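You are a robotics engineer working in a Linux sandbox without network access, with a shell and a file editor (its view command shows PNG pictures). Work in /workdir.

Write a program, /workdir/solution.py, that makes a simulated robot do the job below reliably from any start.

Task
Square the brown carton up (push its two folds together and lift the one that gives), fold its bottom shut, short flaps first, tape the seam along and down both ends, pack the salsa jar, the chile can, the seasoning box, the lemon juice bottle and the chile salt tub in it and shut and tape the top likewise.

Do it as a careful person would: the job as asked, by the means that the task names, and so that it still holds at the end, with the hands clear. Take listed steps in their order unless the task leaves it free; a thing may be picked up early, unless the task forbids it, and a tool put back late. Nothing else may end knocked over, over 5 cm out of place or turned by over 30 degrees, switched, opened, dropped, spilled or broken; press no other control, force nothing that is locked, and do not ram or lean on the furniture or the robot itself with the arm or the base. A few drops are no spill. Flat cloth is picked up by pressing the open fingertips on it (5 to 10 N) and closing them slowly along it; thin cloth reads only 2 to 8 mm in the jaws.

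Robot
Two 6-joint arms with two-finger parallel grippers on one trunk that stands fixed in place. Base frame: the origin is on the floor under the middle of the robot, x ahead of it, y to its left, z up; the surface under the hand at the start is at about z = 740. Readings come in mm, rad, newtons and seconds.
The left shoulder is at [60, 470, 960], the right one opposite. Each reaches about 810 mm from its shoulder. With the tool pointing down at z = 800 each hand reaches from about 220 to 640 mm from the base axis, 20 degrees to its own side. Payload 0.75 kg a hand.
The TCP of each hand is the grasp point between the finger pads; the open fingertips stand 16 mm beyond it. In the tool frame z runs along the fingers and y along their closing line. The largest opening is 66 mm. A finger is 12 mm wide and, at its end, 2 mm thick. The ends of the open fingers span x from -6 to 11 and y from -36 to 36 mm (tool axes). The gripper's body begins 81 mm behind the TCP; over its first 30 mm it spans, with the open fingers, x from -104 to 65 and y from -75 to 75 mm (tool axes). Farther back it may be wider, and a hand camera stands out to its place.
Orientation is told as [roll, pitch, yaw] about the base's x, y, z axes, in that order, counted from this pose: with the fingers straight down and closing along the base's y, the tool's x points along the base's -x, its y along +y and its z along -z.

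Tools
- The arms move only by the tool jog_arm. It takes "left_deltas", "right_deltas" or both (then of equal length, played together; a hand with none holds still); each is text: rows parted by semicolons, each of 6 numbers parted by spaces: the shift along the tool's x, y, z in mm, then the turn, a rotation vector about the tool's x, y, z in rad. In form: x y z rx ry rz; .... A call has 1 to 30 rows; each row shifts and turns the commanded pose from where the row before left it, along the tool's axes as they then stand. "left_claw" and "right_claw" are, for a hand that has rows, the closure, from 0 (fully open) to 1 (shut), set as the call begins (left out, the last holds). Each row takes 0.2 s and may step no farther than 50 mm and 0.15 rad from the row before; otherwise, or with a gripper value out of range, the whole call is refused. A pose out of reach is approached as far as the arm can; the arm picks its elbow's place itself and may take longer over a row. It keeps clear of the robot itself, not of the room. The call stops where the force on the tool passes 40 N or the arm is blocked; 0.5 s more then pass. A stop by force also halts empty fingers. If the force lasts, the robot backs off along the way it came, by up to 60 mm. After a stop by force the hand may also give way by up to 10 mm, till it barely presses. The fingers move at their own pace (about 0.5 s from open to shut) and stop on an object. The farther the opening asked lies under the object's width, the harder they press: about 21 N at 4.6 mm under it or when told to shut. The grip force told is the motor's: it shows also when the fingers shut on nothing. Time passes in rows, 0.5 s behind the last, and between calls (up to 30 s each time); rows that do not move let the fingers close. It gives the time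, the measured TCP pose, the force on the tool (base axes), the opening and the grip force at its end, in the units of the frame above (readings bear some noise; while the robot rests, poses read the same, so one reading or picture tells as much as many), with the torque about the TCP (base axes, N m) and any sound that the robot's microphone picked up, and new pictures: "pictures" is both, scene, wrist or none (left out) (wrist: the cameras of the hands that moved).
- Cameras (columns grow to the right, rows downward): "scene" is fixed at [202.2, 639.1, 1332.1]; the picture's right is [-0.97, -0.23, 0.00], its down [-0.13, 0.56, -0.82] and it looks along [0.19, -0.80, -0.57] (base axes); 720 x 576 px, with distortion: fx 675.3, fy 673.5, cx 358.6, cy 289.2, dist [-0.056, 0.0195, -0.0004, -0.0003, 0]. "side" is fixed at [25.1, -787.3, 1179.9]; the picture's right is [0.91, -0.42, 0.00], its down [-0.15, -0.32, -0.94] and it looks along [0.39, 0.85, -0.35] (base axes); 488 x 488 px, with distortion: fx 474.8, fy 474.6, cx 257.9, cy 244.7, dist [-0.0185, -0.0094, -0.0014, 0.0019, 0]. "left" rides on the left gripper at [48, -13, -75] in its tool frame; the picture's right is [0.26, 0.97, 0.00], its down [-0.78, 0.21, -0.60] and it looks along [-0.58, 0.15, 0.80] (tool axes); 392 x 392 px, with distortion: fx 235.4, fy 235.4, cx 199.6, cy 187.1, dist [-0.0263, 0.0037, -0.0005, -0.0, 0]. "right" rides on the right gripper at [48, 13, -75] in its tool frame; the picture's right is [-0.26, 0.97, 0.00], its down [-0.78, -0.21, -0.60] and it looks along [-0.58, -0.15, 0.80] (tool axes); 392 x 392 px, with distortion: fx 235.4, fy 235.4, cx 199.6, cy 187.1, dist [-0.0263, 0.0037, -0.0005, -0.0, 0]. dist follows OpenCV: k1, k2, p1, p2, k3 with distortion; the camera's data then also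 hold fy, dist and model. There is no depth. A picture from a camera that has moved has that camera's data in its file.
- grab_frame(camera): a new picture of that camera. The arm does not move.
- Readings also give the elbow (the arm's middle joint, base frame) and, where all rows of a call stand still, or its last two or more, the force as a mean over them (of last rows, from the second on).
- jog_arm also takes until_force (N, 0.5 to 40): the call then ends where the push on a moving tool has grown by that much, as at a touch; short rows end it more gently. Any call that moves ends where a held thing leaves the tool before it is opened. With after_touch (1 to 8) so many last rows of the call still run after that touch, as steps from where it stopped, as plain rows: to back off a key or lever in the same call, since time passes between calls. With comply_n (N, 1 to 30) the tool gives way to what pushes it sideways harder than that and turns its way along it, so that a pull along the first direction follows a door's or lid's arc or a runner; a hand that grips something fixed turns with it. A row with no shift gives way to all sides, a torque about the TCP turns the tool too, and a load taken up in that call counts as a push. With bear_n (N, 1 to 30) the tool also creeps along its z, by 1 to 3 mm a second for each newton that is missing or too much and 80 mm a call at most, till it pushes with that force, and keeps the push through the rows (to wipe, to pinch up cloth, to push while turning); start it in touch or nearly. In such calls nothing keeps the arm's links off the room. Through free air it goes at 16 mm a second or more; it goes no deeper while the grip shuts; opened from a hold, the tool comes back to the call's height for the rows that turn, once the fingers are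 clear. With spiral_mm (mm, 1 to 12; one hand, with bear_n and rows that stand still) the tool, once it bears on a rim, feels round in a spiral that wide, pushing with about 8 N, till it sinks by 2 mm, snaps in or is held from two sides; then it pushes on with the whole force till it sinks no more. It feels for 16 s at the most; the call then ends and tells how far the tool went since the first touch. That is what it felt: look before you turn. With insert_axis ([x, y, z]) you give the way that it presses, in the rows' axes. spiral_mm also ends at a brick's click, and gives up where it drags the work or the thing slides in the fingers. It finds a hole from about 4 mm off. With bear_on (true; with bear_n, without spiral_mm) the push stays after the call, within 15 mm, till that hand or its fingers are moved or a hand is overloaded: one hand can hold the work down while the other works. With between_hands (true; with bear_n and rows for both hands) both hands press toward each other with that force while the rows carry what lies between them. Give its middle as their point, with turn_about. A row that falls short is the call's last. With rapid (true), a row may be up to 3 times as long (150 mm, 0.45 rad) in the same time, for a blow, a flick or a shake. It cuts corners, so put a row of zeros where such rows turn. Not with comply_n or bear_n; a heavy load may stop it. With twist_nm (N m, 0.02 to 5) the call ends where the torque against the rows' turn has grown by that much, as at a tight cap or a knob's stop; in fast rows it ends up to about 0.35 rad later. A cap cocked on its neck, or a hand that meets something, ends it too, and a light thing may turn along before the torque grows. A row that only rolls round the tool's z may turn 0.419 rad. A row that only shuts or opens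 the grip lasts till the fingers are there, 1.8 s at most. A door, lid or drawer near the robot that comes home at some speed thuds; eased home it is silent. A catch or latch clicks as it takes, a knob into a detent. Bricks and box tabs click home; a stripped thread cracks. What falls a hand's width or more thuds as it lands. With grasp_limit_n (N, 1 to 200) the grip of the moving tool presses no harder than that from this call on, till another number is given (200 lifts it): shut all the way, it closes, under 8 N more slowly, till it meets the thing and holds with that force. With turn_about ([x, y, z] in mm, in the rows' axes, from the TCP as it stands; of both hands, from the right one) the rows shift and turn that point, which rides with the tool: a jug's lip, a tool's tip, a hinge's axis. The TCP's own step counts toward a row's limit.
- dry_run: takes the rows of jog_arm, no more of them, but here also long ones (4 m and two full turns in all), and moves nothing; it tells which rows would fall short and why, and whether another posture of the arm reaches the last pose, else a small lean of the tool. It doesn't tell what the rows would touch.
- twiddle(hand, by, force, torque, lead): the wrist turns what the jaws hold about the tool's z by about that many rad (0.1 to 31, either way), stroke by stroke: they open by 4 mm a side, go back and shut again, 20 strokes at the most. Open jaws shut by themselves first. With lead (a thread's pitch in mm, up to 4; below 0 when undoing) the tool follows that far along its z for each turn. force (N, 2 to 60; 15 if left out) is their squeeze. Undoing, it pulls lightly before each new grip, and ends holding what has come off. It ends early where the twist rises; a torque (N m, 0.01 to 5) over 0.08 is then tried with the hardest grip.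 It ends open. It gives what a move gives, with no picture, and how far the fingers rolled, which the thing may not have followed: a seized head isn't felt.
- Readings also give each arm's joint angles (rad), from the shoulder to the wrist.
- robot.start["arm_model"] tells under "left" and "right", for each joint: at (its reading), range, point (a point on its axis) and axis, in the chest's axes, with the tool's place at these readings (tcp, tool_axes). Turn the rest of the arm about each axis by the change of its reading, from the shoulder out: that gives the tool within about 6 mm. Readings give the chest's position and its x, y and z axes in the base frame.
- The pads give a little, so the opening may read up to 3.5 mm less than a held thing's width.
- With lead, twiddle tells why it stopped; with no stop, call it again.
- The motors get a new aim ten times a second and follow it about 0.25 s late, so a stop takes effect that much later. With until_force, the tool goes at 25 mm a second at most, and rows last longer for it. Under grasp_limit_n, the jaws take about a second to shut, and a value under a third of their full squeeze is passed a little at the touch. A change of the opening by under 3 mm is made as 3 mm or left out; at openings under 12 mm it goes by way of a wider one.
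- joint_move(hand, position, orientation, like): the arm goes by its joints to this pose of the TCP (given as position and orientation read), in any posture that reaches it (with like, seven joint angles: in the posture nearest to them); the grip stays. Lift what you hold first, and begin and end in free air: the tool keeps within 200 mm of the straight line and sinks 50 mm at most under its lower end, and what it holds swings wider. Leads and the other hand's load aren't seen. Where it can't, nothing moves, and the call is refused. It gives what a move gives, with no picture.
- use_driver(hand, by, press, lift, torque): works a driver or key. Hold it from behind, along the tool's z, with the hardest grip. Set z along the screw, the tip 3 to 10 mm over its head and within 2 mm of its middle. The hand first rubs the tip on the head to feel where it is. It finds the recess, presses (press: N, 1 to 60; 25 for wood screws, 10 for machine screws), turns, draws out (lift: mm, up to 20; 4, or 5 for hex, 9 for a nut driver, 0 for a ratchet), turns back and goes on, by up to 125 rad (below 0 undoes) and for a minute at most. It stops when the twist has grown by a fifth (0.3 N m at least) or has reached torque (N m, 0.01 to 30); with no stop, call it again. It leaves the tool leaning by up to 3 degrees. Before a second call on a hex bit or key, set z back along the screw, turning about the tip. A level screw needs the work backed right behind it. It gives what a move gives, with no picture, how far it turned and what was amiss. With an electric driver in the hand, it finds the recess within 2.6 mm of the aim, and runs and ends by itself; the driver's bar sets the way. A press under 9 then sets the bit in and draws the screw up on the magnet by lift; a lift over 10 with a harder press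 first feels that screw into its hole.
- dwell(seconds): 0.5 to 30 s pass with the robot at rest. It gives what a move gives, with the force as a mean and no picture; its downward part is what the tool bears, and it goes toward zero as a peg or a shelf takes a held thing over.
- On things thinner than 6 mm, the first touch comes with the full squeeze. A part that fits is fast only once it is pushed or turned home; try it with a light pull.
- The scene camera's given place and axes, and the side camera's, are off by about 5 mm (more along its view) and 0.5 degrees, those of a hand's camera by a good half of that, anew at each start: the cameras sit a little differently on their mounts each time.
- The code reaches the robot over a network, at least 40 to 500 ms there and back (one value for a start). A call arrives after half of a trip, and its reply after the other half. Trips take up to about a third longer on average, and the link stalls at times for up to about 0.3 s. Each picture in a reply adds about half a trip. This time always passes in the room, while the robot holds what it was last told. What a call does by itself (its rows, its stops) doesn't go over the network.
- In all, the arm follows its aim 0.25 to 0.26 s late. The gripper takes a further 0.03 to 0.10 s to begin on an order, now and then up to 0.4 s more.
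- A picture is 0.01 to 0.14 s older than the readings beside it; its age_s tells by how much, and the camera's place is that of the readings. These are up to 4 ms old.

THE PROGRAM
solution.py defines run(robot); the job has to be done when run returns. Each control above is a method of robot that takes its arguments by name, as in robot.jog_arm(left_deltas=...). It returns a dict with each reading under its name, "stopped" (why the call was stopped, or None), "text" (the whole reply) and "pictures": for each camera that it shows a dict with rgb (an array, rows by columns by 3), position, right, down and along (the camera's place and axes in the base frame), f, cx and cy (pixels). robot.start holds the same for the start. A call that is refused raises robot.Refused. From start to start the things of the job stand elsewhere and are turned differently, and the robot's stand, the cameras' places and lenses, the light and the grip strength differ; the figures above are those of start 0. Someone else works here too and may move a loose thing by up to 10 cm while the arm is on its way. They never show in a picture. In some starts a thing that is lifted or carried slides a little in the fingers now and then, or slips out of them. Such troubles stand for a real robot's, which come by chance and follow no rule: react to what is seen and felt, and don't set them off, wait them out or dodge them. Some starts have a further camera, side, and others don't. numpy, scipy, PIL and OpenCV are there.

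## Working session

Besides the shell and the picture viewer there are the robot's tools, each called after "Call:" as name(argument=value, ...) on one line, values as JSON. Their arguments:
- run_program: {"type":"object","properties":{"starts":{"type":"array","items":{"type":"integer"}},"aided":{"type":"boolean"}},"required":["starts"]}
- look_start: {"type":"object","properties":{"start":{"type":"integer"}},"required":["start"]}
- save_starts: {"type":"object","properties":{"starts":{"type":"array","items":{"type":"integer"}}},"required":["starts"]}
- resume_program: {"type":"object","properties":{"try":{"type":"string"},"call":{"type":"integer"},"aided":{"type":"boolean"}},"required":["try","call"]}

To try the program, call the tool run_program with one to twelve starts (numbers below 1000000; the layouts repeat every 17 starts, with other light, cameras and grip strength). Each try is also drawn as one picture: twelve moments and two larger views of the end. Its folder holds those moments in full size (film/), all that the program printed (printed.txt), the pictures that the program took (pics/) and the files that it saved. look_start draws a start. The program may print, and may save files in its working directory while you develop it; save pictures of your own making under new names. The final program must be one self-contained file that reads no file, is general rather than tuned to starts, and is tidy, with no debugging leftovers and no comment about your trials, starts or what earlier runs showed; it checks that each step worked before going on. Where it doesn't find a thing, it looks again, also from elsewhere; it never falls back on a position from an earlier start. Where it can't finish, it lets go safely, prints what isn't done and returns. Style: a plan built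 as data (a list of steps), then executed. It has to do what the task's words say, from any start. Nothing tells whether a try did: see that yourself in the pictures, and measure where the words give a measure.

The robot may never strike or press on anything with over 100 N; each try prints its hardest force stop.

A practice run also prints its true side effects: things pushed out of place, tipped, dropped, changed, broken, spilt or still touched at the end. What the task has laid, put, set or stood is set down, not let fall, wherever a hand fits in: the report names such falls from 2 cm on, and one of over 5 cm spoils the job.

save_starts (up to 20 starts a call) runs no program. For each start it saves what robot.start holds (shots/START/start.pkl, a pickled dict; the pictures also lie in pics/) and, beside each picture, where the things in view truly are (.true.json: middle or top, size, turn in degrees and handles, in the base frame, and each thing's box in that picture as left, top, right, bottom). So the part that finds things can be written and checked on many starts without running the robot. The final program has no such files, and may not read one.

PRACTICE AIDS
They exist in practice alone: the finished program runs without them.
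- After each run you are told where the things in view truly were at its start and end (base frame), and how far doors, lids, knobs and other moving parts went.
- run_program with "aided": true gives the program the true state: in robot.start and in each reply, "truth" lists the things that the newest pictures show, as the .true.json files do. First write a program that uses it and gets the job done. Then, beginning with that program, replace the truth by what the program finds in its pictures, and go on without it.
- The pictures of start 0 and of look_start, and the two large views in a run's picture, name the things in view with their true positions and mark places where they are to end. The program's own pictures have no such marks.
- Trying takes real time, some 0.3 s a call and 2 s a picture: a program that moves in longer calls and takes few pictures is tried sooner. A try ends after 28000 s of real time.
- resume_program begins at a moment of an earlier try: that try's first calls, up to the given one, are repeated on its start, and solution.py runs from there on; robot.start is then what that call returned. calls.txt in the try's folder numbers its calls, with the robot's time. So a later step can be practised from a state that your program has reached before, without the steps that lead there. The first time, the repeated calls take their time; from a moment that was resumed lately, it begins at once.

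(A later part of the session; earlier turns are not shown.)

```bash
cd /workdir; ls dev runs; cat dev/base.py
```

```text
dev:
__pycache__
base.py
cam.py
geo.py
layouts.py
mont.py

runs:
002_start0
003_start5
004_start7
005_start7
006_start7
007_start7
008_start7
009_start7
010_start7
011_start7
012_start7
013_start7
014_start7
015_start7
016_start7
017_start7
018_start7
019_start7
020_start7
021_start7
022_start7
023_start7
024_start7
025_start7
026_start7
027_start7
import numpy as np, json, os, sys, time, pickle
from scipy.spatial.transform import Rotation as Rot
np.set_printoptions(precision=2, suppress=True, linewidth=200)
R0 = np.diag([-1.0, 1.0, -1.0])
def rpy2R(o): return Rot.from_euler('xyz', o).as_matrix() @ R0
def R2rpy(R): return Rot.from_matrix(R @ R0).as_euler('xyz')
def rv(v): return Rot.from_rotvec(v).as_matrix()
def logR(R): return Rot.from_matrix(R).as_rotvec()
def unit(v): v=np.asarray(v,float); return v/np.linalg.norm(v)
def frame(z, y=None, x=None):
    z=unit(z)
    if y is not None:
        y=np.asarray(y,float); y=unit(y-z*(y@z)); x=np.cross(y,z)
    else:
        x=np.asarray(x,float); x=unit(x-z*(x@z)); y=np.cross(z,x)
    return np.column_stack([x,y,z])
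def pose(r,h): return np.array(r[h+'_position'],float), rpy2R(r[h+'_orientation'])
def rows_between(p0,R0_,p1,R1,step=40,turn=0.12,n=None):
    w=logR(R0_.T@R1)
    if n is None: n=max(1,int(np.ceil(max(np.linalg.norm(p1-p0)/step,np.linalg.norm(w)/turn))))
    rows=[];R=R0_
    for i in range(n):
        rows.append(np.r_[R.T@((p1-p0)/n), w/n]); R=R@rv(w/n)
    return rows
def txt(rows): return '; '.join(' '.join('%.4f'%v for v in r) for r in rows)

class Kin:
    """product of exponentials from arm_model"""
    def __init__(s, m, chest):
        idx=[0,1,3,4,5,6]
        s.q0=np.array(m['at'])[idx]; s.lim=np.array(m['range'])[idx]
        s.pt=np.array(m['point'])[idx]+chest; s.ax=np.array([unit(a) for a in np.array(m['axis'])[idx]])
        s.p0=np.array(m['tcp'])+chest
        u,_,vt=np.linalg.svd(np.array(m['tool_axes']).T); s.R0=u@vt
    def chain(s,q):
        R=np.eye(3); t=np.zeros(3); pts=[]; axs=[]
        for i in range(6):
            pts.append(R@s.pt[i]+t); axs.append(R@s.ax[i])
            Ri=rv(s.ax[i]*(q[i]-s.q0[i]))
            t=R@(s.pt[i]-Ri@s.pt[i])+t; R=R@Ri
        return R@s.p0+t, R@s.R0, np.array(pts), np.array(axs)
    def fk(s,q): return s.chain(q)[:2]
    def jac(s,q):
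        p,R,pts,axs=s.chain(q)
        return np.vstack([np.cross(axs,p-pts).T,axs.T])
    def ik(s,p,R,q,iters=60):
        q=np.array(q,float); W=np.array([1,1,1,200,200,200.])
        for _ in range(iters):
            pc,Rc,pts,axs=s.chain(q)
            e=np.r_[p-pc,logR(R@Rc.T)]*W
            if np.linalg.norm(e)<0.05: break
            J=np.vstack([np.cross(axs,pc-pts).T,axs.T])*W[:,None]
            dq=J.T@np.linalg.solve(J@J.T+25*np.eye(6),e)
            dq*=min(1,0.3/np.abs(dq).max())
            q=np.clip(q+dq,s.lim[:,0],s.lim[:,1])
        return q,np.linalg.norm(e)
def q6(r,h): return np.array(r[h+'_joint angles'])[[0,1,3,4,5,6]]
def q7(q): return [float(v) for v in np.insert(q,2,0.0)]

class Bot:
    def __init__(s,robot):
        s.robot=robot; s.r=robot.start; s.log=[]
        s.cmd={h:pose(s.r,h) for h in('left','right')}
        s.npic=0; s.mem={}; s.hist={}; s.truth=s.r.get('truth')
        if s.r.get('time_s',0)>0:
            import glob
            key=(s.r['time_s'],tuple(s.r['right_position']),tuple(s.r['left_position']))
            near=lambda k: abs(k[0]-key[0])<0.15 and np.abs(np.r_[k[1],k[2]]-np.r_[key[1],key[2]]).max()<1.0
            for f in sorted(glob.glob('/workdir/runs/*/hist.pkl'))[::-1]:
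                try: H=pickle.load(open(f,'rb'))
                except Exception: continue
                ks=[k for k in H if near(k)]
                if ks: s.cmd,s.mem=pickle.loads(H[ks[0]]); break
            else: print('no saved state')
    def save(s):
        key=(s.r['time_s'],tuple(s.r['right_position']),tuple(s.r['left_position']))
        s.hist[key]=pickle.dumps((s.cmd,s.mem)); pickle.dump(s.hist,open('hist.pkl','wb'))
    def pose(s,h): return pose(s.r,h)
    def force(s,h): return np.array(s.r.get(h+'_mean force',s.r[h+'_wrist_force']))
    def jog(s,paths,claw={},**kw):
        """paths: hand -> list of (p,R) row poses"""
        n=max(len(v) for v in paths.values())
        for i0 in range(0,n,30):
            args=dict(kw); new={}
            m=min(30,n-i0)
            for h,pl in paths.items():
                p,R=s.cmd[h]; rows=[]
                for i in range(i0,i0+m):
                    p1,R1=pl[min(i,len(pl)-1)]
                    rows.append(np.r_[R.T@(p1-p),logR(R.T@R1)]); p,R=p1,R1
                args[h+'_deltas']=txt(rows); new[h]=(p,R)
                if h in claw: args[h+'_claw']=claw[h]
            s.r=s.robot.jog_arm(**args)
            s.cmd.update(new)
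            if s.r['stopped']:
                print('  STOP',s.r['stopped'])
                for h in paths: s.cmd[h]=s.pose(h)
                s.save(); break
            s.save()
        return s.r
    def line(s,a,b,step=40,turn=0.12,n=None):
        (p0,Ra),(p1,Rb)=a,b; p1=np.array(p1,float)
        w=logR(Ra.T@Rb)
        if n is None: n=max(1,int(np.ceil(max(np.linalg.norm(p1-p0)/step,np.linalg.norm(w)/turn))))
        return [(p0+(p1-p0)*k/n,Ra@rv(w*k/n)) for k in range(1,n+1)]
    def go(s,tg,claw={},step=40,turn=0.12,**kw):
        tg={h:(np.array(p,float),R if R is not None else s.cmd[h][1]) for h,(p,R) in tg.items()}
        n=max(len(s.line(s.cmd[h],tg[h],step,turn)) for h in tg)
        return s.jog({h:s.line(s.cmd[h],tg[h],n=n) for h in tg},claw,**kw)
    def to(s,h,p,R=None,claw=None,**kw):
        return s.go({h:(p,R)},{h:claw} if claw is not None else {},**kw)
    def by(s,h,d,claw=None,**kw):
        return s.to(h,s.cmd[h][0]+np.array(d,float),None,claw,**kw)
    def claw(s,h,c,**kw): return s.jog({h:[s.cmd[h]]*2},{h:c},**kw)
    def settle(s,h,p,R=None,tol=1.5,n=4):
        p=np.array(p,float)
        for i in range(n):
            pm,Rm=s.pose(h); e=p-pm
            w=logR(R@Rm.T) if R is not None else np.zeros(3)
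            if np.linalg.norm(e)<tol and np.linalg.norm(w)<0.015: break
            pc,Rc=s.cmd[h]; s.to(h,pc+e,rv(w)@Rc)
    def show(s,tag=''):
        o=f"{tag} t={s.r['time_s']}"
        for h in('left','right'):
            o+=f" | {h[0]} p={s.pose(h)[0].round(0)} d={(s.cmd[h][0]-s.pose(h)[0]).round(0)} F={s.force(h).round(0)} g={s.r[h+'_finger_gap']}"
        print(o)
    def pic(s,cam,name=None):
        r=s.robot.grab_frame(camera=cam); pic=r['pictures'][cam]
        s.truth=r.get('truth')
        if name:
            from PIL import Image
            Image.fromarray(pic['rgb']).save(name+'.png')
            pickle.dump(dict(pic=pic,r={k:v for k,v in s.r.items() if k!='pictures'},truth=r.get('truth'),cmd=dict(s.cmd)),open(name+'.pkl','wb'))
        return pic
def thing(truth,name):
    for t in truth or []:
        if t['name']==name: return t
def brief(truth):
    o=''
    for t in truth or []:
        n=t['name'].replace('brown carton','').strip() or 'carton'
        if 'now' in t: o+=f" {''.join(w[0] for w in n.split()).upper()}={t['now']:.0f}"
        elif n in('carton','red tape gun'): o+=f" {n}{np.array(t['centre']).astype(int)} yaw{t['yaw']:.0f} tilt{t['tilt']}"
    return o
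CAMR={'left':np.array([[0.26,0.97,0.0],[-0.78,0.21,-0.60],[-0.58,0.15,0.80]]).T,'right':np.array([[-0.26,0.97,0.0],[-0.78,-0.21,-0.60],[-0.58,-0.15,0.80]]).T}
CAMP={'left':np.array([48,-13,-75.]),'right':np.array([48,13,-75.])}

def gun_pose(truth):
    from scipy.optimize import least_squares
    g=thing(truth,'red tape gun'); c=np.array(g['centre']); d=np.array(g['handles'][0])-c
    hg=np.array([-93.8,-16.9,0]); best=None
    def f(w):
        R=rv(w); x=R[:,0]; hx=np.hypot(x[0],x[1])
        dy=(np.degrees(np.arctan2(x[1],x[0]))-g['yaw']+180)%360-180
        return np.r_[R@hg-d, 2*(np.degrees(np.arccos(np.clip(R[2,2],-1,1)))-g['tilt']), dy*hx*(hx>0.3)]
    rng=np.random.default_rng(0); sols=[]
    for k in range(12):
        r=least_squares(f,Rot.random(random_state=rng).as_rotvec()); sols.append((r.cost,rv(r.x)))
    sols.sort(key=lambda a:a[0])
    return c,sols
ROLLER=np.array([141.5,-50.5,0])
def gun_in_tool(b,h='right',prior=None):
    c,sols=gun_pose(b.truth); p,R=b.pose(h)
    good=[S for cost,S in sols if cost<sols[0][0]+4]
    Rg=max(good,key=lambda S:(R.T@S)[1,1] if prior is None else np.trace(prior.T@R.T@S))
    return R.T@(c+Rg@ROLLER-p), R.T@Rg
def gunR(n_deg,travel):
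    """gun rotation: plane vertical, travel dir horizontal; n = direction of 'down' in gun frame"""
    t=unit(travel); d=np.array([0,0,-1.]); n=np.radians(n_deg)
    x=d*np.cos(n)+t*np.sin(n); y=d*np.sin(n)-t*np.cos(n)
    return np.column_stack([x,y,np.cross(x,y)])
def tool_for(G,roller,Rg):
    R=Rg@G[1].T; return np.array(roller,float)-R@G[0],R
def look(h,target,campos,up=(0,0,1)):
    """tool pose so the hand camera at campos looks at target; picture 'up' (tool +x side) roughly along up"""
    z=unit(np.array(target,float)-campos); d=-np.array(up,float); d=unit(d-z*(d@z)); Rc=np.column_stack([np.cross(d,z),d,z])
    u,_,vt=np.linalg.svd(CAMR[h]); R=Rc@(u@vt).T
    return np.array(campos,float)-R@CAMP[h],R

def tipat(tip,R,off=(0,0,16)):
    return np.array(tip,float)-R@np.array(off,float),R
def rad(d): return np.radians(d)
UP=np.array([0,0,1.])
def hdir(deg): return np.array([np.cos(rad(deg)),np.sin(rad(deg)),0.])
def wall(t):
    for n,f in (('left wall',lambda a:a),('right wall',lambda a:a),('back wall',lambda a:180-a)):
        w=thing(t,'brown carton '+n)
        if w: return f(w['now'])
def status(b,n,save=False,cam='scene'):
    b.pic(cam,n if save else None); t=b.truth; c=thing(t,'brown carton')
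    fl=''.join(f" {''.join(w[0] for w in x['name'].split()[2:4]).upper()}={x['now']:.0f}" for x in t if 'flap' in x['name'] and abs(x['now'])>2)
    b.show(f"{n} {c and [int(v) for v in c['centre']]} yaw{c and c['yaw']} tilt{c and c['tilt']} a={wall(t)}{fl}")
```

```bash
cd /workdir; cat dev/geo.py; cat dev/cam.py; cat solution.py
```

```text
from base import *
def boxpts(lo,hi,d=8):
    g=[np.linspace(a,b,max(2,int(np.ceil((b-a)/d))+1)) for a,b in zip(lo,hi)]
    P=np.stack(np.meshgrid(*g,indexing='ij'),-1).reshape(-1,3)
    return P[((P<=np.array(lo)+1e-6)|(P>=np.array(hi)-1e-6)).any(1)]
def hand_points(gap,side):
    """tool frame; returns dict part->points"""
    F=[]
    for t in np.arange(0,86,6.):
        w=min(6+22*t/58,28); yi=gap/2+min(t,60)*0.1; yo=gap/2+2+min(t,60)*0.42
        for s in(-1,1):
            for x in np.linspace(-w,w,3):
                F+= [(x,s*yi,16-t),(x,s*yo,16-t)]
    cy=-13 if side=='left' else 13
    return dict(finger=np.array(F),rail=boxpts((-22,-75,-92),(22,75,-69)),cam=boxpts((44,cy-10,-89),(65,cy+10,-66)),
        mount=boxpts((-112,-33,-129),(-22,33,-89)),body=boxpts((-35,-32,-230),(35,32,-92),14))
GROC={'salsa jar':(28,76),'chile can':(27,60),'lemon juice bottle':(21,84),'chile salt tub':(21.5,82),'seasoning box':(42,78)}
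def sd_cyl(P,c,r,top): 
    a=np.hypot(P[:,0]-c[0],P[:,1]-c[1])-r; z=P[:,2]-top
    return np.where((a>0)&(z>0),np.hypot(a,z),np.maximum(a,z))
def sd_box(P,c,yaw,sx,sy,top):
    u=hdir(yaw); v=np.cross(UP,u); d=P-np.r_[c[:2],0]
    q=np.stack([abs(d@u)-sx/2,abs(d@v)-sy/2,P[:,2]-top],1)
def obstacles(T,skip=()):
    O={'table':lambda P:P[:,2]-740,'platform':lambda P:sd_box(P,np.array([-135,0]),0,600,1200,833)}
    for n,t in T.items():
        if n in skip: continue
        if n=='seasoning box': O[n]=lambda P,t=t:sd_box(P,np.array(t['centre']),t['yaw'],76,34,818)
        elif n in GROC: O[n]=lambda P,t=t,n=n:sd_cyl(P,t['centre'],GROC[n][0],740+GROC[n][1])
        elif n=='red tape gun':
            c=np.array(t['centre']); u=hdir(t['yaw']); v=np.cross(UP,u)
            O['roll']=lambda P,c=c,u=u,v=v:sd_cyl(P,c+36*u+8.5*v,54,798)
            O['handle']=lambda P,c=c,u=u,v=v,t=t:sd_box(P,c-89*u-17*v,t['yaw'],128,20,784)
            O['nose']=lambda P,c=c,u=u,v=v,t=t:sd_box(P,c+115*u-35*v,t['yaw'],80,60,795)
    return O
def clearance(h,p,R,gap,O,thr=6):
    out=[]
    for part,P in hand_points(gap,h).items():
        W=p+P@R.T
        for n,f in O.items():
            if part=='finger' and n=='table': continue
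            d=f(W).min()
            if d<thr: out.append((n,part,round(float(d))))
    return out
class Dev(Bot):
    def __init__(s,robot):
        super().__init__(robot); s.mem.setdefault('T',{}); s.mem.setdefault('skip',[]); s.note(s.r.get('truth'))
        st=robot.start
        if 'arm_model' in st: s.mem['kin']={h:Kin(st['arm_model'][h],np.array(st['chest position'])) for h in('left','right')}
        s.kin=s.mem.get('kin')
    def note(s,truth):
        for t in truth or []: s.mem['T'][t['name']]=t
    def pic(s,cam,name=None):
        p=super().pic(cam,name); s.note(s.truth); return p
    def T(s,n): return s.mem['T'].get(n)
    def jog(s,paths,claw={},**kw):
        O=obstacles(s.mem['T'],s.mem['skip'])
        for h,pl in paths.items():
            gap=66*(1-claw[h]) if h in claw else s.r[h+'_finger_gap']; worst={}
            for p,R in pl[::-2]:
                for n,part,d in clearance(h,p,R,gap,O,0): worst[n,part]=min(d,worst.get((n,part),9))
            if worst: print('  COLL',h,worst)
            if s.kin:
                q=q6(s.r,h)
                for p,R in pl: q,e=s.kin[h].ik(p,R,q,15)
                if e>3: print('  IK',h,round(e),q)
        return super().jog(paths,claw,**kw)
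import numpy as np, cv2, pickle, json
from PIL import Image
from scipy.spatial.transform import Rotation as Rot
class Cam:
    def __init__(s,pic):
        s.rgb=pic.get('rgb'); s.p=np.array(pic['position'],float)
        M=np.column_stack([pic['right'],pic['down'],pic['along']]); u,_,vt=np.linalg.svd(M); s.R=u@vt
        s.K=np.array([[pic['f'],0,pic['cx']],[0,pic.get('fy',pic['f']),pic['cy']],[0,0,1.]])
        s.d=np.array(pic.get('dist',np.zeros(5)),float)
    def proj(s,P):
        P=np.asarray(P,float); Q=(P-s.p)@s.R
        z=np.maximum(Q[...,2],1e-3); x=Q[...,0]/z; y=Q[...,1]/z
        r2=np.minimum(x*x+y*y,3.0); k1,k2,p1,p2,k3=s.d
        g=1+k1*r2+k2*r2*r2+k3*r2**3
        xd=x*g+2*p1*x*y+p2*(r2+2*x*x); yd=y*g+p1*(r2+2*y*y)+2*p2*x*y
        return np.stack([s.K[0,0]*xd+s.K[0,2],s.K[1,1]*yd+s.K[1,2]],-1)
    def ray(s,uv):
        uv=np.asarray(uv,float); n=cv2.undistortPoints(uv.reshape(-1,1,2),s.K,s.d).reshape(uv.shape)
        d=np.concatenate([n,np.ones(n.shape[:-1]+(1,))],-1)@s.R.T
        return d/np.linalg.norm(d,axis=-1,keepdims=True)
    def atz(s,uv,z):
        d=s.ray(uv); return s.p+d*((z-s.p[2])/d[...,2])[...,None]
    def ortho(s,x0,x1,y0,y1,z,res=1.0):
        """rows: x descending; columns: y descending (view from above, robot at bottom)"""
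        X,Y=np.meshgrid(np.arange(x1,x0,-res),np.arange(y1,y0,-res),indexing='ij')
        uv=s.proj(np.stack([X,Y,np.full_like(X,z)],-1)).astype(np.float32)
        return cv2.remap(s.rgb,uv[...,0],uv[...,1],cv2.INTER_CUBIC)
def loadpkl(f):
    d=pickle.load(open(f,'rb')); return Cam(d['pic']),d
def loadpng(f):
    j=json.load(open(f[:-4]+'.json')); j['rgb']=np.array(Image.open(f).convert('RGB')); return Cam(j)
def grid(img,x0,x1,y0,y1,res,stepmm=20):
    img=img.copy()
    for x in range(int(np.ceil(x0/stepmm))*stepmm,int(x1),stepmm):
        r=int(round((x1-x)/res)); ov=img.copy(); cv2.line(ov,(0,r),(img.shape[1],r),(0,255,255),1); img=cv2.addWeighted(ov,.3,img,.7,0); cv2.putText(img,str(x),(0,r),0,.35,(0,0,255))
    for y in range(int(np.ceil(y0/stepmm))*stepmm,int(y1),stepmm):
        c=int(round((y1-y)/res)); ov=img.copy(); cv2.line(ov,(c,0),(c,img.shape[0]),(0,255,255),1); img=cv2.addWeighted(ov,.3,img,.7,0); cv2.putText(img,str(y),(c,10),0,.35,(0,0,255))
    return img
import sys; sys.path.insert(0,'/workdir/dev')
from geo import *
def run(robot):
    b=Dev(robot)
    st=lambda n,s=False: status(b,n,s)
    st('a'); c=thing(b.truth,'brown carton'); C=np.array(c['centre']); C[2]=740; u=hdir(c['yaw']); v=np.cross(UP,u)
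    LF=C-105*u; CR=C+105*u-15*v
    def RR(l): return frame(-u*np.sin(rad(l))-UP*np.cos(rad(l)),x=u)
    def corner(a,r=140): return CR+4*UP+r*(u*np.cos(rad(a))+UP*np.sin(rad(a)))
    def at(a,l,r=140): return tipat(corner(a,r),RR(l),(-10,0,4))
    b.to('right',*at(92,5),step=8,turn=0.06); st('b',True)
    b.to('right',*at(94,-12,128),step=8,turn=0.06); st('c',True)
    b.by('left',(0,50,15),step=15); st('d'); b.by('left',(-20,80,170)); 
    for k,a in enumerate([105,120,135,150,165,178]):
        b.to('right',*at(a,-12,130 if a<140 else 140),step=8); st(f'e{k}',True)
    for k,a in enumerate([150,120,95]):
        b.to('right',*at(a,-12,145),step=8); st(f'f{k}')
    b.by('right',(0,-50,60),step=8); st('g',True)
```

View /workdir/start0/pics/000_scene.png

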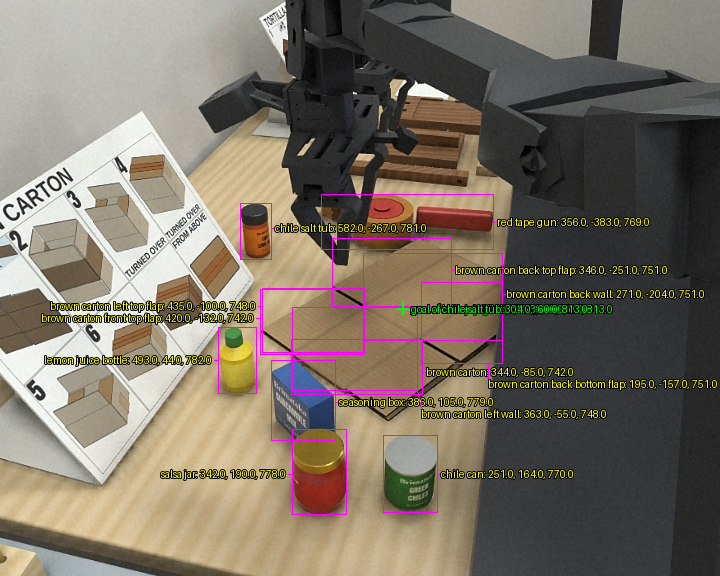

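```bash
cd /workdir; ls runs/023_start7 runs/021_start7; for r in 020 021 022 023; do echo "== $r"; cut -c1-210 runs/${r}_start7/printed.txt | head -24; done; python3 - <<'E'
import json
t=json.load(open('shots/7/pics/000_scene.true.json')) if __import__('os').path.exists('shots/7/pics/000_scene.true.json') else None
print(t)
E
ls shots/7 shots/7/pics
```

```text
runs/021_start7:
F15.pkl
F15.png
F22.pkl
F22.png
F30.pkl
F30.png
L0.pkl
L0.png
L1.pkl
L1.png
L2.pkl
L2.png
c.pkl
c.png
calls.txt
film
film.png
hist.pkl
pics
printed.txt
solution.py

runs/023_start7:
L0.pkl
L0.png
L1.pkl
L1.png
L2.pkl
L2.png
L3.pkl
L3.png
L4.pkl
L4.png
L5.pkl
L5.png
L6.pkl
L6.png
L7.pkl
L7.png
calls.txt
film
film.png
hist.pkl
pics
printed.txt
solution.py
== 020
s [305, 91, 742] yaw-89.0 tilt0 a=2.0 t=28.8 | l p=[301.  96. 824.] d=[ 1. -2. 13.] F=[ 1. -1. -6.] g=65.9 | r p=[343. -75. 975.] d=[-0. -0. -0.] F=[0. 0. 0.] g=65.9
== 021
s [305, 91, 742] yaw-89.0 tilt0 a=2.0 t=28.8 | l p=[301.  96. 824.] d=[ 1. -2. 13.] F=[ 1. -1. -6.] g=65.9 | r p=[343. -75. 975.] d=[-0. -0. -0.] F=[0. 0. 0.] g=65.9
  COLL right {('roll', 'mount'): -3}
a [305, 91, 744] yaw-89.0 tilt1 a=2.0 t=34.2 | l p=[296. 211. 758.] d=[-3.  2. -5.] F=[ 2. -0.  5.] g=0.0 | r p=[ 300. -175.  755.] d=[-1.  0. -4.] F=[-3. -3.  6.] g=0.0
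  COLL right {('roll', 'mount'): -2}
b [306, 89, 742] yaw-90.0 tilt0 a=2.0 t=36.3 | l p=[295. 202. 757.] d=[-2. -2. -3.] F=[-5.  7.  5.] g=0.0 | r p=[ 299. -162.  757.] d=[ 0.  1. -3.] F=[-4. -4.  0.] g=0.0
c [306, 82, 743] yaw-89.0 tilt0 a=2.0 t=38.4 | l p=[295. 195. 757.] d=[-1. -1. -3.] F=[-4.  6.  4.] g=0.0 | r p=[ 296. -155.  760.] d=[3. 2. 4.] F=[ 0. -1. -8.] g=0.0
F15 [309, 25, 742] yaw-88.0 tilt0 a=2.0 t=42.1 | l p=[296. 136. 758.] d=[-3. 58. -3.] F=[-5.  6.  4.] g=0.0 | r p=[299. -94. 766.] d=[  0. -59.  -2.] F=[-3. -4.  3.] g=0.0
time_s: 42.1
left_position: [296.0, 136.3, 758.3]
left_orientation: [-0.382, -0.005, 0.024]
left_wrist_force: [-4.7, 5.8, 3.8]
left_mean force: [-5.08, 5.66, 3.7]
left_ft_torque: [-0.06, -0.18, 0.12]
left_finger_gap: 0.0
left_gripper_force: 25.3
left_joint angles: [0.838, 0.48, 0.0, 2.108, 0.778, 0.351, 0.15]
left_elbow: [188.1, 327.9, 1199.0]
right_position: [298.8, -93.9, 765.8]
right_orientation: [0.74, -0.004, 0.014]
right_wrist_force: [-5.5, -4.5, 4.4]
right_mean force: [-3.39, -4.44, 2.87]
right_ft_torque: [0.22, 0.14, 0.05]
right_finger_gap: 0.0
right_gripper_force: 25.3
== 022
s [305, 91, 742] yaw-89.0 tilt0 a=2.0 t=28.8 | l p=[301.  96. 824.] d=[ 1. -2. 13.] F=[ 1. -1. -6.] g=65.9 | r p=[343. -75. 975.] d=[-0. -0. -0.] F=[0. 0. 0.] g=65.9
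  COLL right {('handle', 'rail'): -8, ('roll', 'mount'): -8}
a [305, 91, 742] yaw-89.0 tilt0 a=2.0 t=33.7 | l p=[285. 222. 752.] d=[-2.  2. -7.] F=[-5.  8. 20.] g=0.0 | r p=[ 290. -186.  746.] d=[-0. -0. -6.] F=[ -8. -13.  22.] g=0.0
  COLL right {('roll', 'mount'): -6, ('handle', 'rail'): -3}
b [307, 103, 742] yaw-89.0 tilt0 a=2.0 t=36.5 | l p=[286. 216. 754.] d=[-3. -8.  0.] F=[-5. 13.  5.] g=0.0 | r p=[ 293. -166.  748.] d=[-4.  9.  3.] F=[ -4. -11.   2.] g=0.0
c [310, 102, 742] yaw-89.0 tilt0 a=2.0 t=38.5 | l p=[289. 215. 754.] d=[ -6. -14.   1.] F=[-7. 19.  9.] g=0.0 | r p=[ 296. -166.  748.] d=[-7. 17.  7.] F=[ -4. -17.   1.] g=0.0
F12 [310, 102, 742] yaw-89.0 tilt0 a=2.0 t=40.9 | l p=[289. 215. 754.] d=[ -6. -13.   1.] F=[-6. 18.  7.] g=0.0 | r p=[ 296. -166.  749.] d=[-7. 17.  7.] F=[ -2. -16.   1.] g=0.0
F20 [311, 103, 742] yaw-89.0 tilt0 a=2.0 t=43.4 | l p=[291. 215. 753.] d=[ -8. -13.   2.] F=[-9. 25. 13.] g=0.0 | r p=[ 298. -165.  749.] d=[-8. 17.  7.] F=[ -6. -25.   8.] g=0.0
  STOP stopped in row 4 (left hand): the force on the tool passed its limit at 40 N (the readings are from after the stop); the commanded pose is now the measured one
F28 [314, 103, 742] yaw-89.0 tilt0 a=2.0 t=45.7 | l p=[293. 215. 753.] d=[0. 0. 0.] F=[-11.  30.  17.] g=0.0 | r p=[ 300. -165.  749.] d=[0. 0. 0.] F=[ -9. -31.  14.] g=0.0
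  STOP stopped in row 4 (left hand): the force on the tool passed its limit at 44 N (the readings are from after the stop); the commanded pose is now the measured one
L0 [318, 102, 742] yaw-90.0 tilt0 a=2.0 t=48.3 | l p=[298. 215. 753.] d=[0. 0. 0.] F=[3. 1. 2.] g=0.0 | r p=[ 302. -165.  749.] d=[0. 0. 0.] F=[ 3. -2.  1.] g=0.0
  STOP stopped in row 4 (left hand): the force on the tool passed its limit at 42 N (the readings are from after the stop); the commanded pose is now the measured one
L1 [322, 103, 742] yaw-91.0 tilt0 a=2.0 t=50.9 | l p=[303. 215. 754.] d=[0. 0. 0.] F=[ 1. -1.  1.] g=0.0 | r p=[ 304. -164.  750.] d=[0. 0. 0.] F=[ 2. -0.  2.] g=0.0
  STOP stopped in row 4 (left hand): the force on the tool passed its limit at 42 N (the readings are from after the stop); the commanded pose is now the measured one
L2 [325, 102, 742] yaw-91.0 tilt0 a=2.0 t=53.5 | l p=[308. 214. 754.] d=[0. 0. 0.] F=[ 3. -0.  1.] g=0.0 | r p=[ 305. -162.  751.] d=[0. 0. 0.] F=[ 1. -2.  5.] g=0.0
 2.238, 1.564, 0.449, -0.73]
right_elbow: [213.9, -346.0, 1193.1]
left joints allow a turn about the tool's z of: [2.967, -2.967]
right joints allow a turn about the tool's z of: [3.665, -2.269]
chest position: [0.0, -0.2, 960.1]
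chest axes: [[1.0, 0.0, 0.0001], [0.0, 1.0, 0.0001], [-0.0001, 0.0, 1.0]]
stops so far: 4, the hardest at 44 N
stopped in row 4 (left hand): the force on the tool passed its limit at 42 N (the readings are from after the stop); the commanded pose is now the measured one
== 023
s [311, 103, 742] yaw-89.0 tilt0 a=2.0 t=43.4 | l p=[291. 215. 753.] d=[ -8. -13.   2.] F=[-9. 25. 13.] g=0.0 | r p=[ 298. -165.  749.] d=[-8. 17.  7.] F=[ -6. -25.   8.] g=0.0
L0 [313, 102, 742] yaw-90.0 tilt0 a=2.0 t=45.5 | l p=[292. 214. 753.] d=[ -9. -14.   2.] F=[-10.  28.  14.] g=0.0 | r p=[ 298. -165.  749.] d=[-9. 18. 13.] F=[  2. -20.  -4.] g=0.0
L1 [314, 100, 742] yaw-90.0 tilt0 a=2.0 t=47.8 | l p=[294. 213. 753.] d=[-11. -15.   3.] F=[-8. 26. 10.] g=0.0 | r p=[ 300. -166.  751.] d=[-11.  21.  19.] F=[  1. -21. -10.] g=0.0
L2 [315, 100, 744] yaw-90.0 tilt1 a=2.0 t=50.0 | l p=[295. 212. 753.] d=[-12. -17.   3.] F=[-8. 28. 10.] g=0.0 | r p=[ 301. -166.  757.] d=[-12.  23.  20.] F=[  2. -21. -11.] g=0.0
L3 [316, 100, 746] yaw-90.0 tilt2 a=2.0 t=52.2 | l p=[296. 212. 753.] d=[-13. -19.   4.] F=[-9. 33. 17.] g=0.0 | r p=[ 303. -166.  763.] d=[-14.  26.  20.] F=[  2. -24.  -9.] g=0.0
L4 [317, 99, 747] yaw-90.0 tilt3 a=2.0 t=54.4 | l p=[297. 211. 753.] d=[-14. -20.   4.] F=[-8. 32. 12.] g=0.0 | r p=[ 304. -165.  770.] d=[-15.  27.  20.] F=[  1. -24.  -8.] g=0.0
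L5 [318, 99, 749] yaw-90.0 tilt4 a=2.0 t=56.8 | l p=[298. 211. 753.] d=[-15. -21.   5.] F=[-9. 32. 14.] g=0.0 | r p=[ 306. -164.  777.] d=[-16.  27.  21.] F=[  2. -26.  -8.] g=0.0
L6 [318, 100, 752] yaw-89.0 tilt5 a=2.0 t=59.1 | l p=[298. 211. 753.] d=[-15. -22.   5.] F=[-7. 32. 11.] g=0.0 | r p=[ 307. -163.  786.] d=[-17.  27.  19.] F=[  2. -26.  -7.] g=0.0
L7 [319, 100, 754] yaw-89.0 tilt7 a=2.0 t=61.3 | l p=[298. 211. 753.] d=[-15. -22.   6.] F=[-9. 32. 12.] g=0.0 | r p=[ 308. -162.  793.] d=[-18.  26.  19.] F=[  1. -26.  -6.] g=0.0
{'time_s': 0.0, 'things': [{'name': 'brown carton', 'centre': [315.0, 75.0, 742.0], 'size': [210.0, 106.0, 4.0], 'yaw': -90.0, 'tilt': 0, 'foot_top_z': [740.0, 743.0], 'box': [330, 350, 451, 414]}, {'name': 'salsa jar', 'centre': [417.0, 287.0, 778.0], 'size': [56.0, 56.0, 76.0], 'yaw': 28.0, 'tilt': 0, 'foot_top_z': [740.0, 816.0], 'box': [413, 450, 463, 511]}, {'name': 'brown carton inside', 'top': [268.0, 75.0, 813.0], 'size': [198.0, 128.0], 'yaw': -90.0}, {'name': 'chile can', 'centre': [499.0, 32.0, 770.0], 'size': [54.0, 54.0, 60.0], 'yaw': 83.0, 'tilt': 0, 'foot_top_z': [740.0, 800.0], 'box': [237, 368, 281, 423]}, {'name': 'seasoning box', 'centre': [526.0, 219.0, 779.0], 'size': [76.0, 34.0, 78.0], 'yaw': 67.0, 'tilt': 0, 'foot_top_z': [740.0, 818.0], 'box': [314, 459, 363, 545]}, {'name': 'lemon juice bottle', 'centre': [474.0, -83.0, 782.0], 'size': [42.0, 42.0, 84.0], 'yaw': -48.0, 'tilt': 0, 'foot_top_z': [740.0, 824.0], 'box': [205, 309, 240, 357]}, {'name': 'chile salt tub', 'centre': [490.0, -160.0, 781.0], 'size': [43.0, 43.0, 82.0], 'yaw': -90.0, 'tilt': 0, 'foot_top_z': [740.0, 822.0], 'box': [161, 280, 201, 332]}, {'name': 'brown carton back wall', 'centre': [315.0, -65.0, 751.0], 'moves': 'turns', 'axis': [-1.0, 0.0,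 0.0], 'pivot': [315.0, -170.0, 749.0], 'now': 178.0, 'shut_open': [90.0, 0.0], 'box': [243, 237, 383, 351]}, {'name': 'brown carton back top flap', 'centre': [404.0, -65.0, 751.0], 'handles': [[431.0, -65.0, 751.0]], 'moves': 'turns', 'axis': [0.0, 1.0, 0.0], 'pivot': [368.0, -65.0, 751.0], 'now': 0.0, 'shut_open': [90.0, 0.0], 'box': [210, 272, 331, 379]}, {'name': 'brown carton back bottom flap', 'centre': [226.0, -65.0, 751.0], 'handles': [[199.0, -99.0, 751.0]], 'moves': 'turns', 'axis': [0.0, -1.0, 0.0], 'pivot': [262.0, -65.0, 751.0], 'now': 0.0, 'shut_open': [90.0, 0.0], 'box': [295, 216, 409, 308]}, {'name': 'red tape gun', 'centre': [356.0, -283.0, 769.0], 'size': [307.0, 125.0, 58.0], 'yaw': 5.0, 'tilt': 0, 'foot_top_z': [740.0, 798.0], 'handles': [[264.0, -308.0, 769.0]], 'box': [108, 168, 268, 273]}, {'name': 'brown carton front top flap', 'centre': [404.0, 75.0, 742.0], 'handles': [[431.0, 75.0, 742.0]], 'moves': 'turns', 'axis': [0.0, -1.0, 0.0], 'pivot': [368.0, 75.0, 742.0], 'now': 0.0, 'shut_open': [90.0, 0.0], 'box': [267, 350, 399, 446]}, {'name': 'brown carton left wall', 'centre': [315.0, 110.0, 748.0], 'moves': 'turns', 'axis': [-1.0, 0.0, 0.0], 'pivot': [315.0, 40.0, 749.0], 'now': 2.0, 'shut_open': [90.0, 0.0], 'box': [334, 310, 449, 412]}, {'name': 'brown carton left top flap', 'centre': [400.0, 110.0, 748.0], 'handles': [[427.0, 110.0, 748.0]], 'moves': 'turns', 'axis': [0.0, 1.0, -0.03], 'pivot': [364.0, 110.0, 748.0], 'now': 0.0, 'shut_open': [90.0, 0.0], 'box': [300, 349, 401, 443]}, {'name': 'brown carton front bottom flap', 'centre': [226.0, 75.0, 742.0], 'handles': [[199.0, 109.0, 742.0]], 'moves': 'turns', 'axis': [0.0, 1.0, 0.0], 'pivot': [262.0, 75.0, 742.0], 'now': 0.0, 'shut_open': [90.0, 0.0], 'box': [382, 286, 479, 366]}, {'name':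 'brown carton left bottom flap', 'centre': [230.0, 110.0, 748.0], 'handles': [[203.0, 88.0, 749.0]], 'moves': 'turns', 'axis': [0.0, -1.0, 0.03], 'pivot': [266.0, 110.0, 748.0], 'now': 0.0, 'shut_open': [90.0, 0.0], 'box': [382, 288, 477, 366]}]}
shots/7:
pics
start.pkl

shots/7/pics:
000_left.json
000_left.png
000_left.true.json
000_right.json
000_right.png
000_right.true.json
000_scene.json
000_scene.png
000_scene.true.json
000_side.json
000_side.png
000_side.true.json
```

```bash
cd /workdir; cat runs/022_start7/solution.py; echo; cat runs/017_start7/solution.py; cat runs/017_start7/calls.txt | cut -c1-120 | head -30
```

```text
import sys; sys.path.insert(0,'/workdir/dev')
from geo import *
def run(robot):
    b=Dev(robot)
    st=lambda n,s=False: status(b,n,s)
    st('s'); c=b.T('brown carton'); C=np.array(c['centre']); C[2]=740; u=hdir(c['yaw']); v=np.cross(UP,u)
    LF=C-105*u-20*v; RF=C+245*u-20*v
    def RR(lean): return frame(-u*np.sin(rad(lean))-UP*np.cos(rad(lean)),x=-v)
    RL=RR(-22); Rr=RR(38)
    b.go({'left':tipat(LF-25*u+50*UP,RL),'right':tipat(RF+24*u+50*UP,Rr)},{'left':1,'right':1})
    b.go({'left':tipat(LF-22*u-10*UP,RL),'right':tipat(RF+22*u-12*UP,Rr)},step=10); st('a')
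    b.go({'left':tipat(LF-6*u-1*UP,RL),'right':tipat(RF-8*u-1*UP,Rr)},step=5); st('b',True)
    b.go({'left':tipat(LF+0*u+0*UP,RL),'right':tipat(RF-16*u+3*UP,Rr)},step=5); st('c',True)
    for F in (12,20,28):
        r=b.jog({h:[b.cmd[h]]*4 for h in b.cmd},between_hands=True,bear_n=F); st(f'F{F}',True)
        if abs(b.pose('left')[0][1]-b.pose('right')[0][1])<330: return
    for k in range(3):
        r=b.go({'left':b.cmd['left'],'right':(b.cmd['right'][0]+8*UP,None)},step=2,between_hands=True,bear_n=28); st(f'L{k}',True)
    print(r['text'][-500:])

import sys; sys.path.insert(0,'/workdir/dev')
from geo import *
def run(robot):
    b=Dev(robot)
    st=lambda n,s=True: status(b,n,s)
    D=frame(-UP,x=(-1,0,0))
    # jar out of the way
    b.to('left',(417,287,870),D); b.settle('left',(417,287,845),D,tol=2)
    b.by('left',(0,0,-45),step=12); b.show('down'); b.claw('left',1); b.show('grip')
    b.by('left',(0,0,25),step=12); b.by('left',(95,50,0)); b.by('left',(0,0,-25),step=8); b.claw('left',0); b.by('left',(0,0,80)); st('jar'); print(b.T('salsa jar')['centre'])
    # drag carton
    b.to('left',(315,70,860),D); b.settle('left',(315,70,785),D); b.by('left',(0,0,-26),step=6); st('press')
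    b.by('left',(-15,25,0),step=6); st('drag'); b.by('left',(0,0,80)); st('up')
1 2.0 s jog_arm
2 3.1 s jog_arm
3 4.8 s jog_arm
4 6.3 s jog_arm
5 7.7 s jog_arm
6 9.2 s jog_arm
7 10.8 s jog_arm
8 12.4 s jog_arm
9 13.8 s jog_arm
10 14.3 s grab_frame
11 17.4 s jog_arm
12 18.6 s jog_arm
13 19.9 s jog_arm
14 21.0 s jog_arm
15 22.0 s jog_arm
16 23.9 s jog_arm
17 24.3 s grab_frame
18 26.6 s jog_arm
19 27.0 s grab_frame
20 28.8 s jog_arm
21 29.1 s grab_frame
```

```bash
cd /workdir; ls runs/017_start7 runs/014_start7 runs/015_start7 runs/016_start7 runs/019_start7 pics | tr '\n' ' '
```

```text
pics: a.png board.png gun.png layouts.png m.png m0.png m1.png m2.png t_0.png t_1.png t_2.png t_3.png t_4.png t_5.png t_6.png t_a1.png t_b0.png t_b1.png t_b2.png t_b3.png t_b4.png t_c0.png t_c1.png  runs/014_start7: a.pkl a.png b.pkl b.png c0.pkl c0.png c1.pkl c1.png c2.pkl c2.png c3.pkl c3.png c4.pkl c4.png c5.pkl c5.png c6.pkl c6.png calls.txt d.pkl d.png e.pkl e.png film film.png hist.pkl pics printed.txt solution.py  runs/015_start7: a0.pkl a0.png a1.pkl a1.png b0.pkl b0.png b1.pkl b1.png b2.pkl b2.png b3.pkl b3.png b4.pkl b4.png c0.pkl c0.png c1.pkl c1.png calls.txt d0.pkl d0.png d1.pkl d1.png d2.pkl d2.png d3.pkl d3.png e.pkl e.png f.pkl f.png film film.png hist.pkl pics printed.txt solution.py  runs/016_start7: a.pkl a.png b.pkl b.png c.pkl c.png calls.txt d0.pkl d0.png d1.pkl d1.png d2.pkl d2.png d3.pkl d3.png d4.pkl d4.png d5.pkl d5.png d6.pkl d6.png e0.pkl e0.png e1.pkl e1.png e2.pkl e2.png e3.pkl e3.png film film.png hist.pkl pics printed.txt solution.py  runs/017_start7: calls.txt drag.pkl drag.png film film.png hist.pkl jar.pkl jar.png pics press.pkl press.png printed.txt solution.py up.pkl up.png  runs/019_start7: a0.pkl a0.png a1.pkl a1.png b0.pkl b0.png b1.pkl b1.png b2.pkl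 b2.png b3.pkl b3.png c0.pkl c0.png c1.pkl c1.png c2.pkl c2.png calls.txt d.pkl d.png e.pkl e.png f0.pkl f0.png f1.pkl f1.png f2.pkl f2.png f3.pkl f3.png film film.png g0.pkl g0.png g1.pkl g1.png g2.pkl g2.png hist.pkl pics printed.txt s.pkl s.png solution.py 
```

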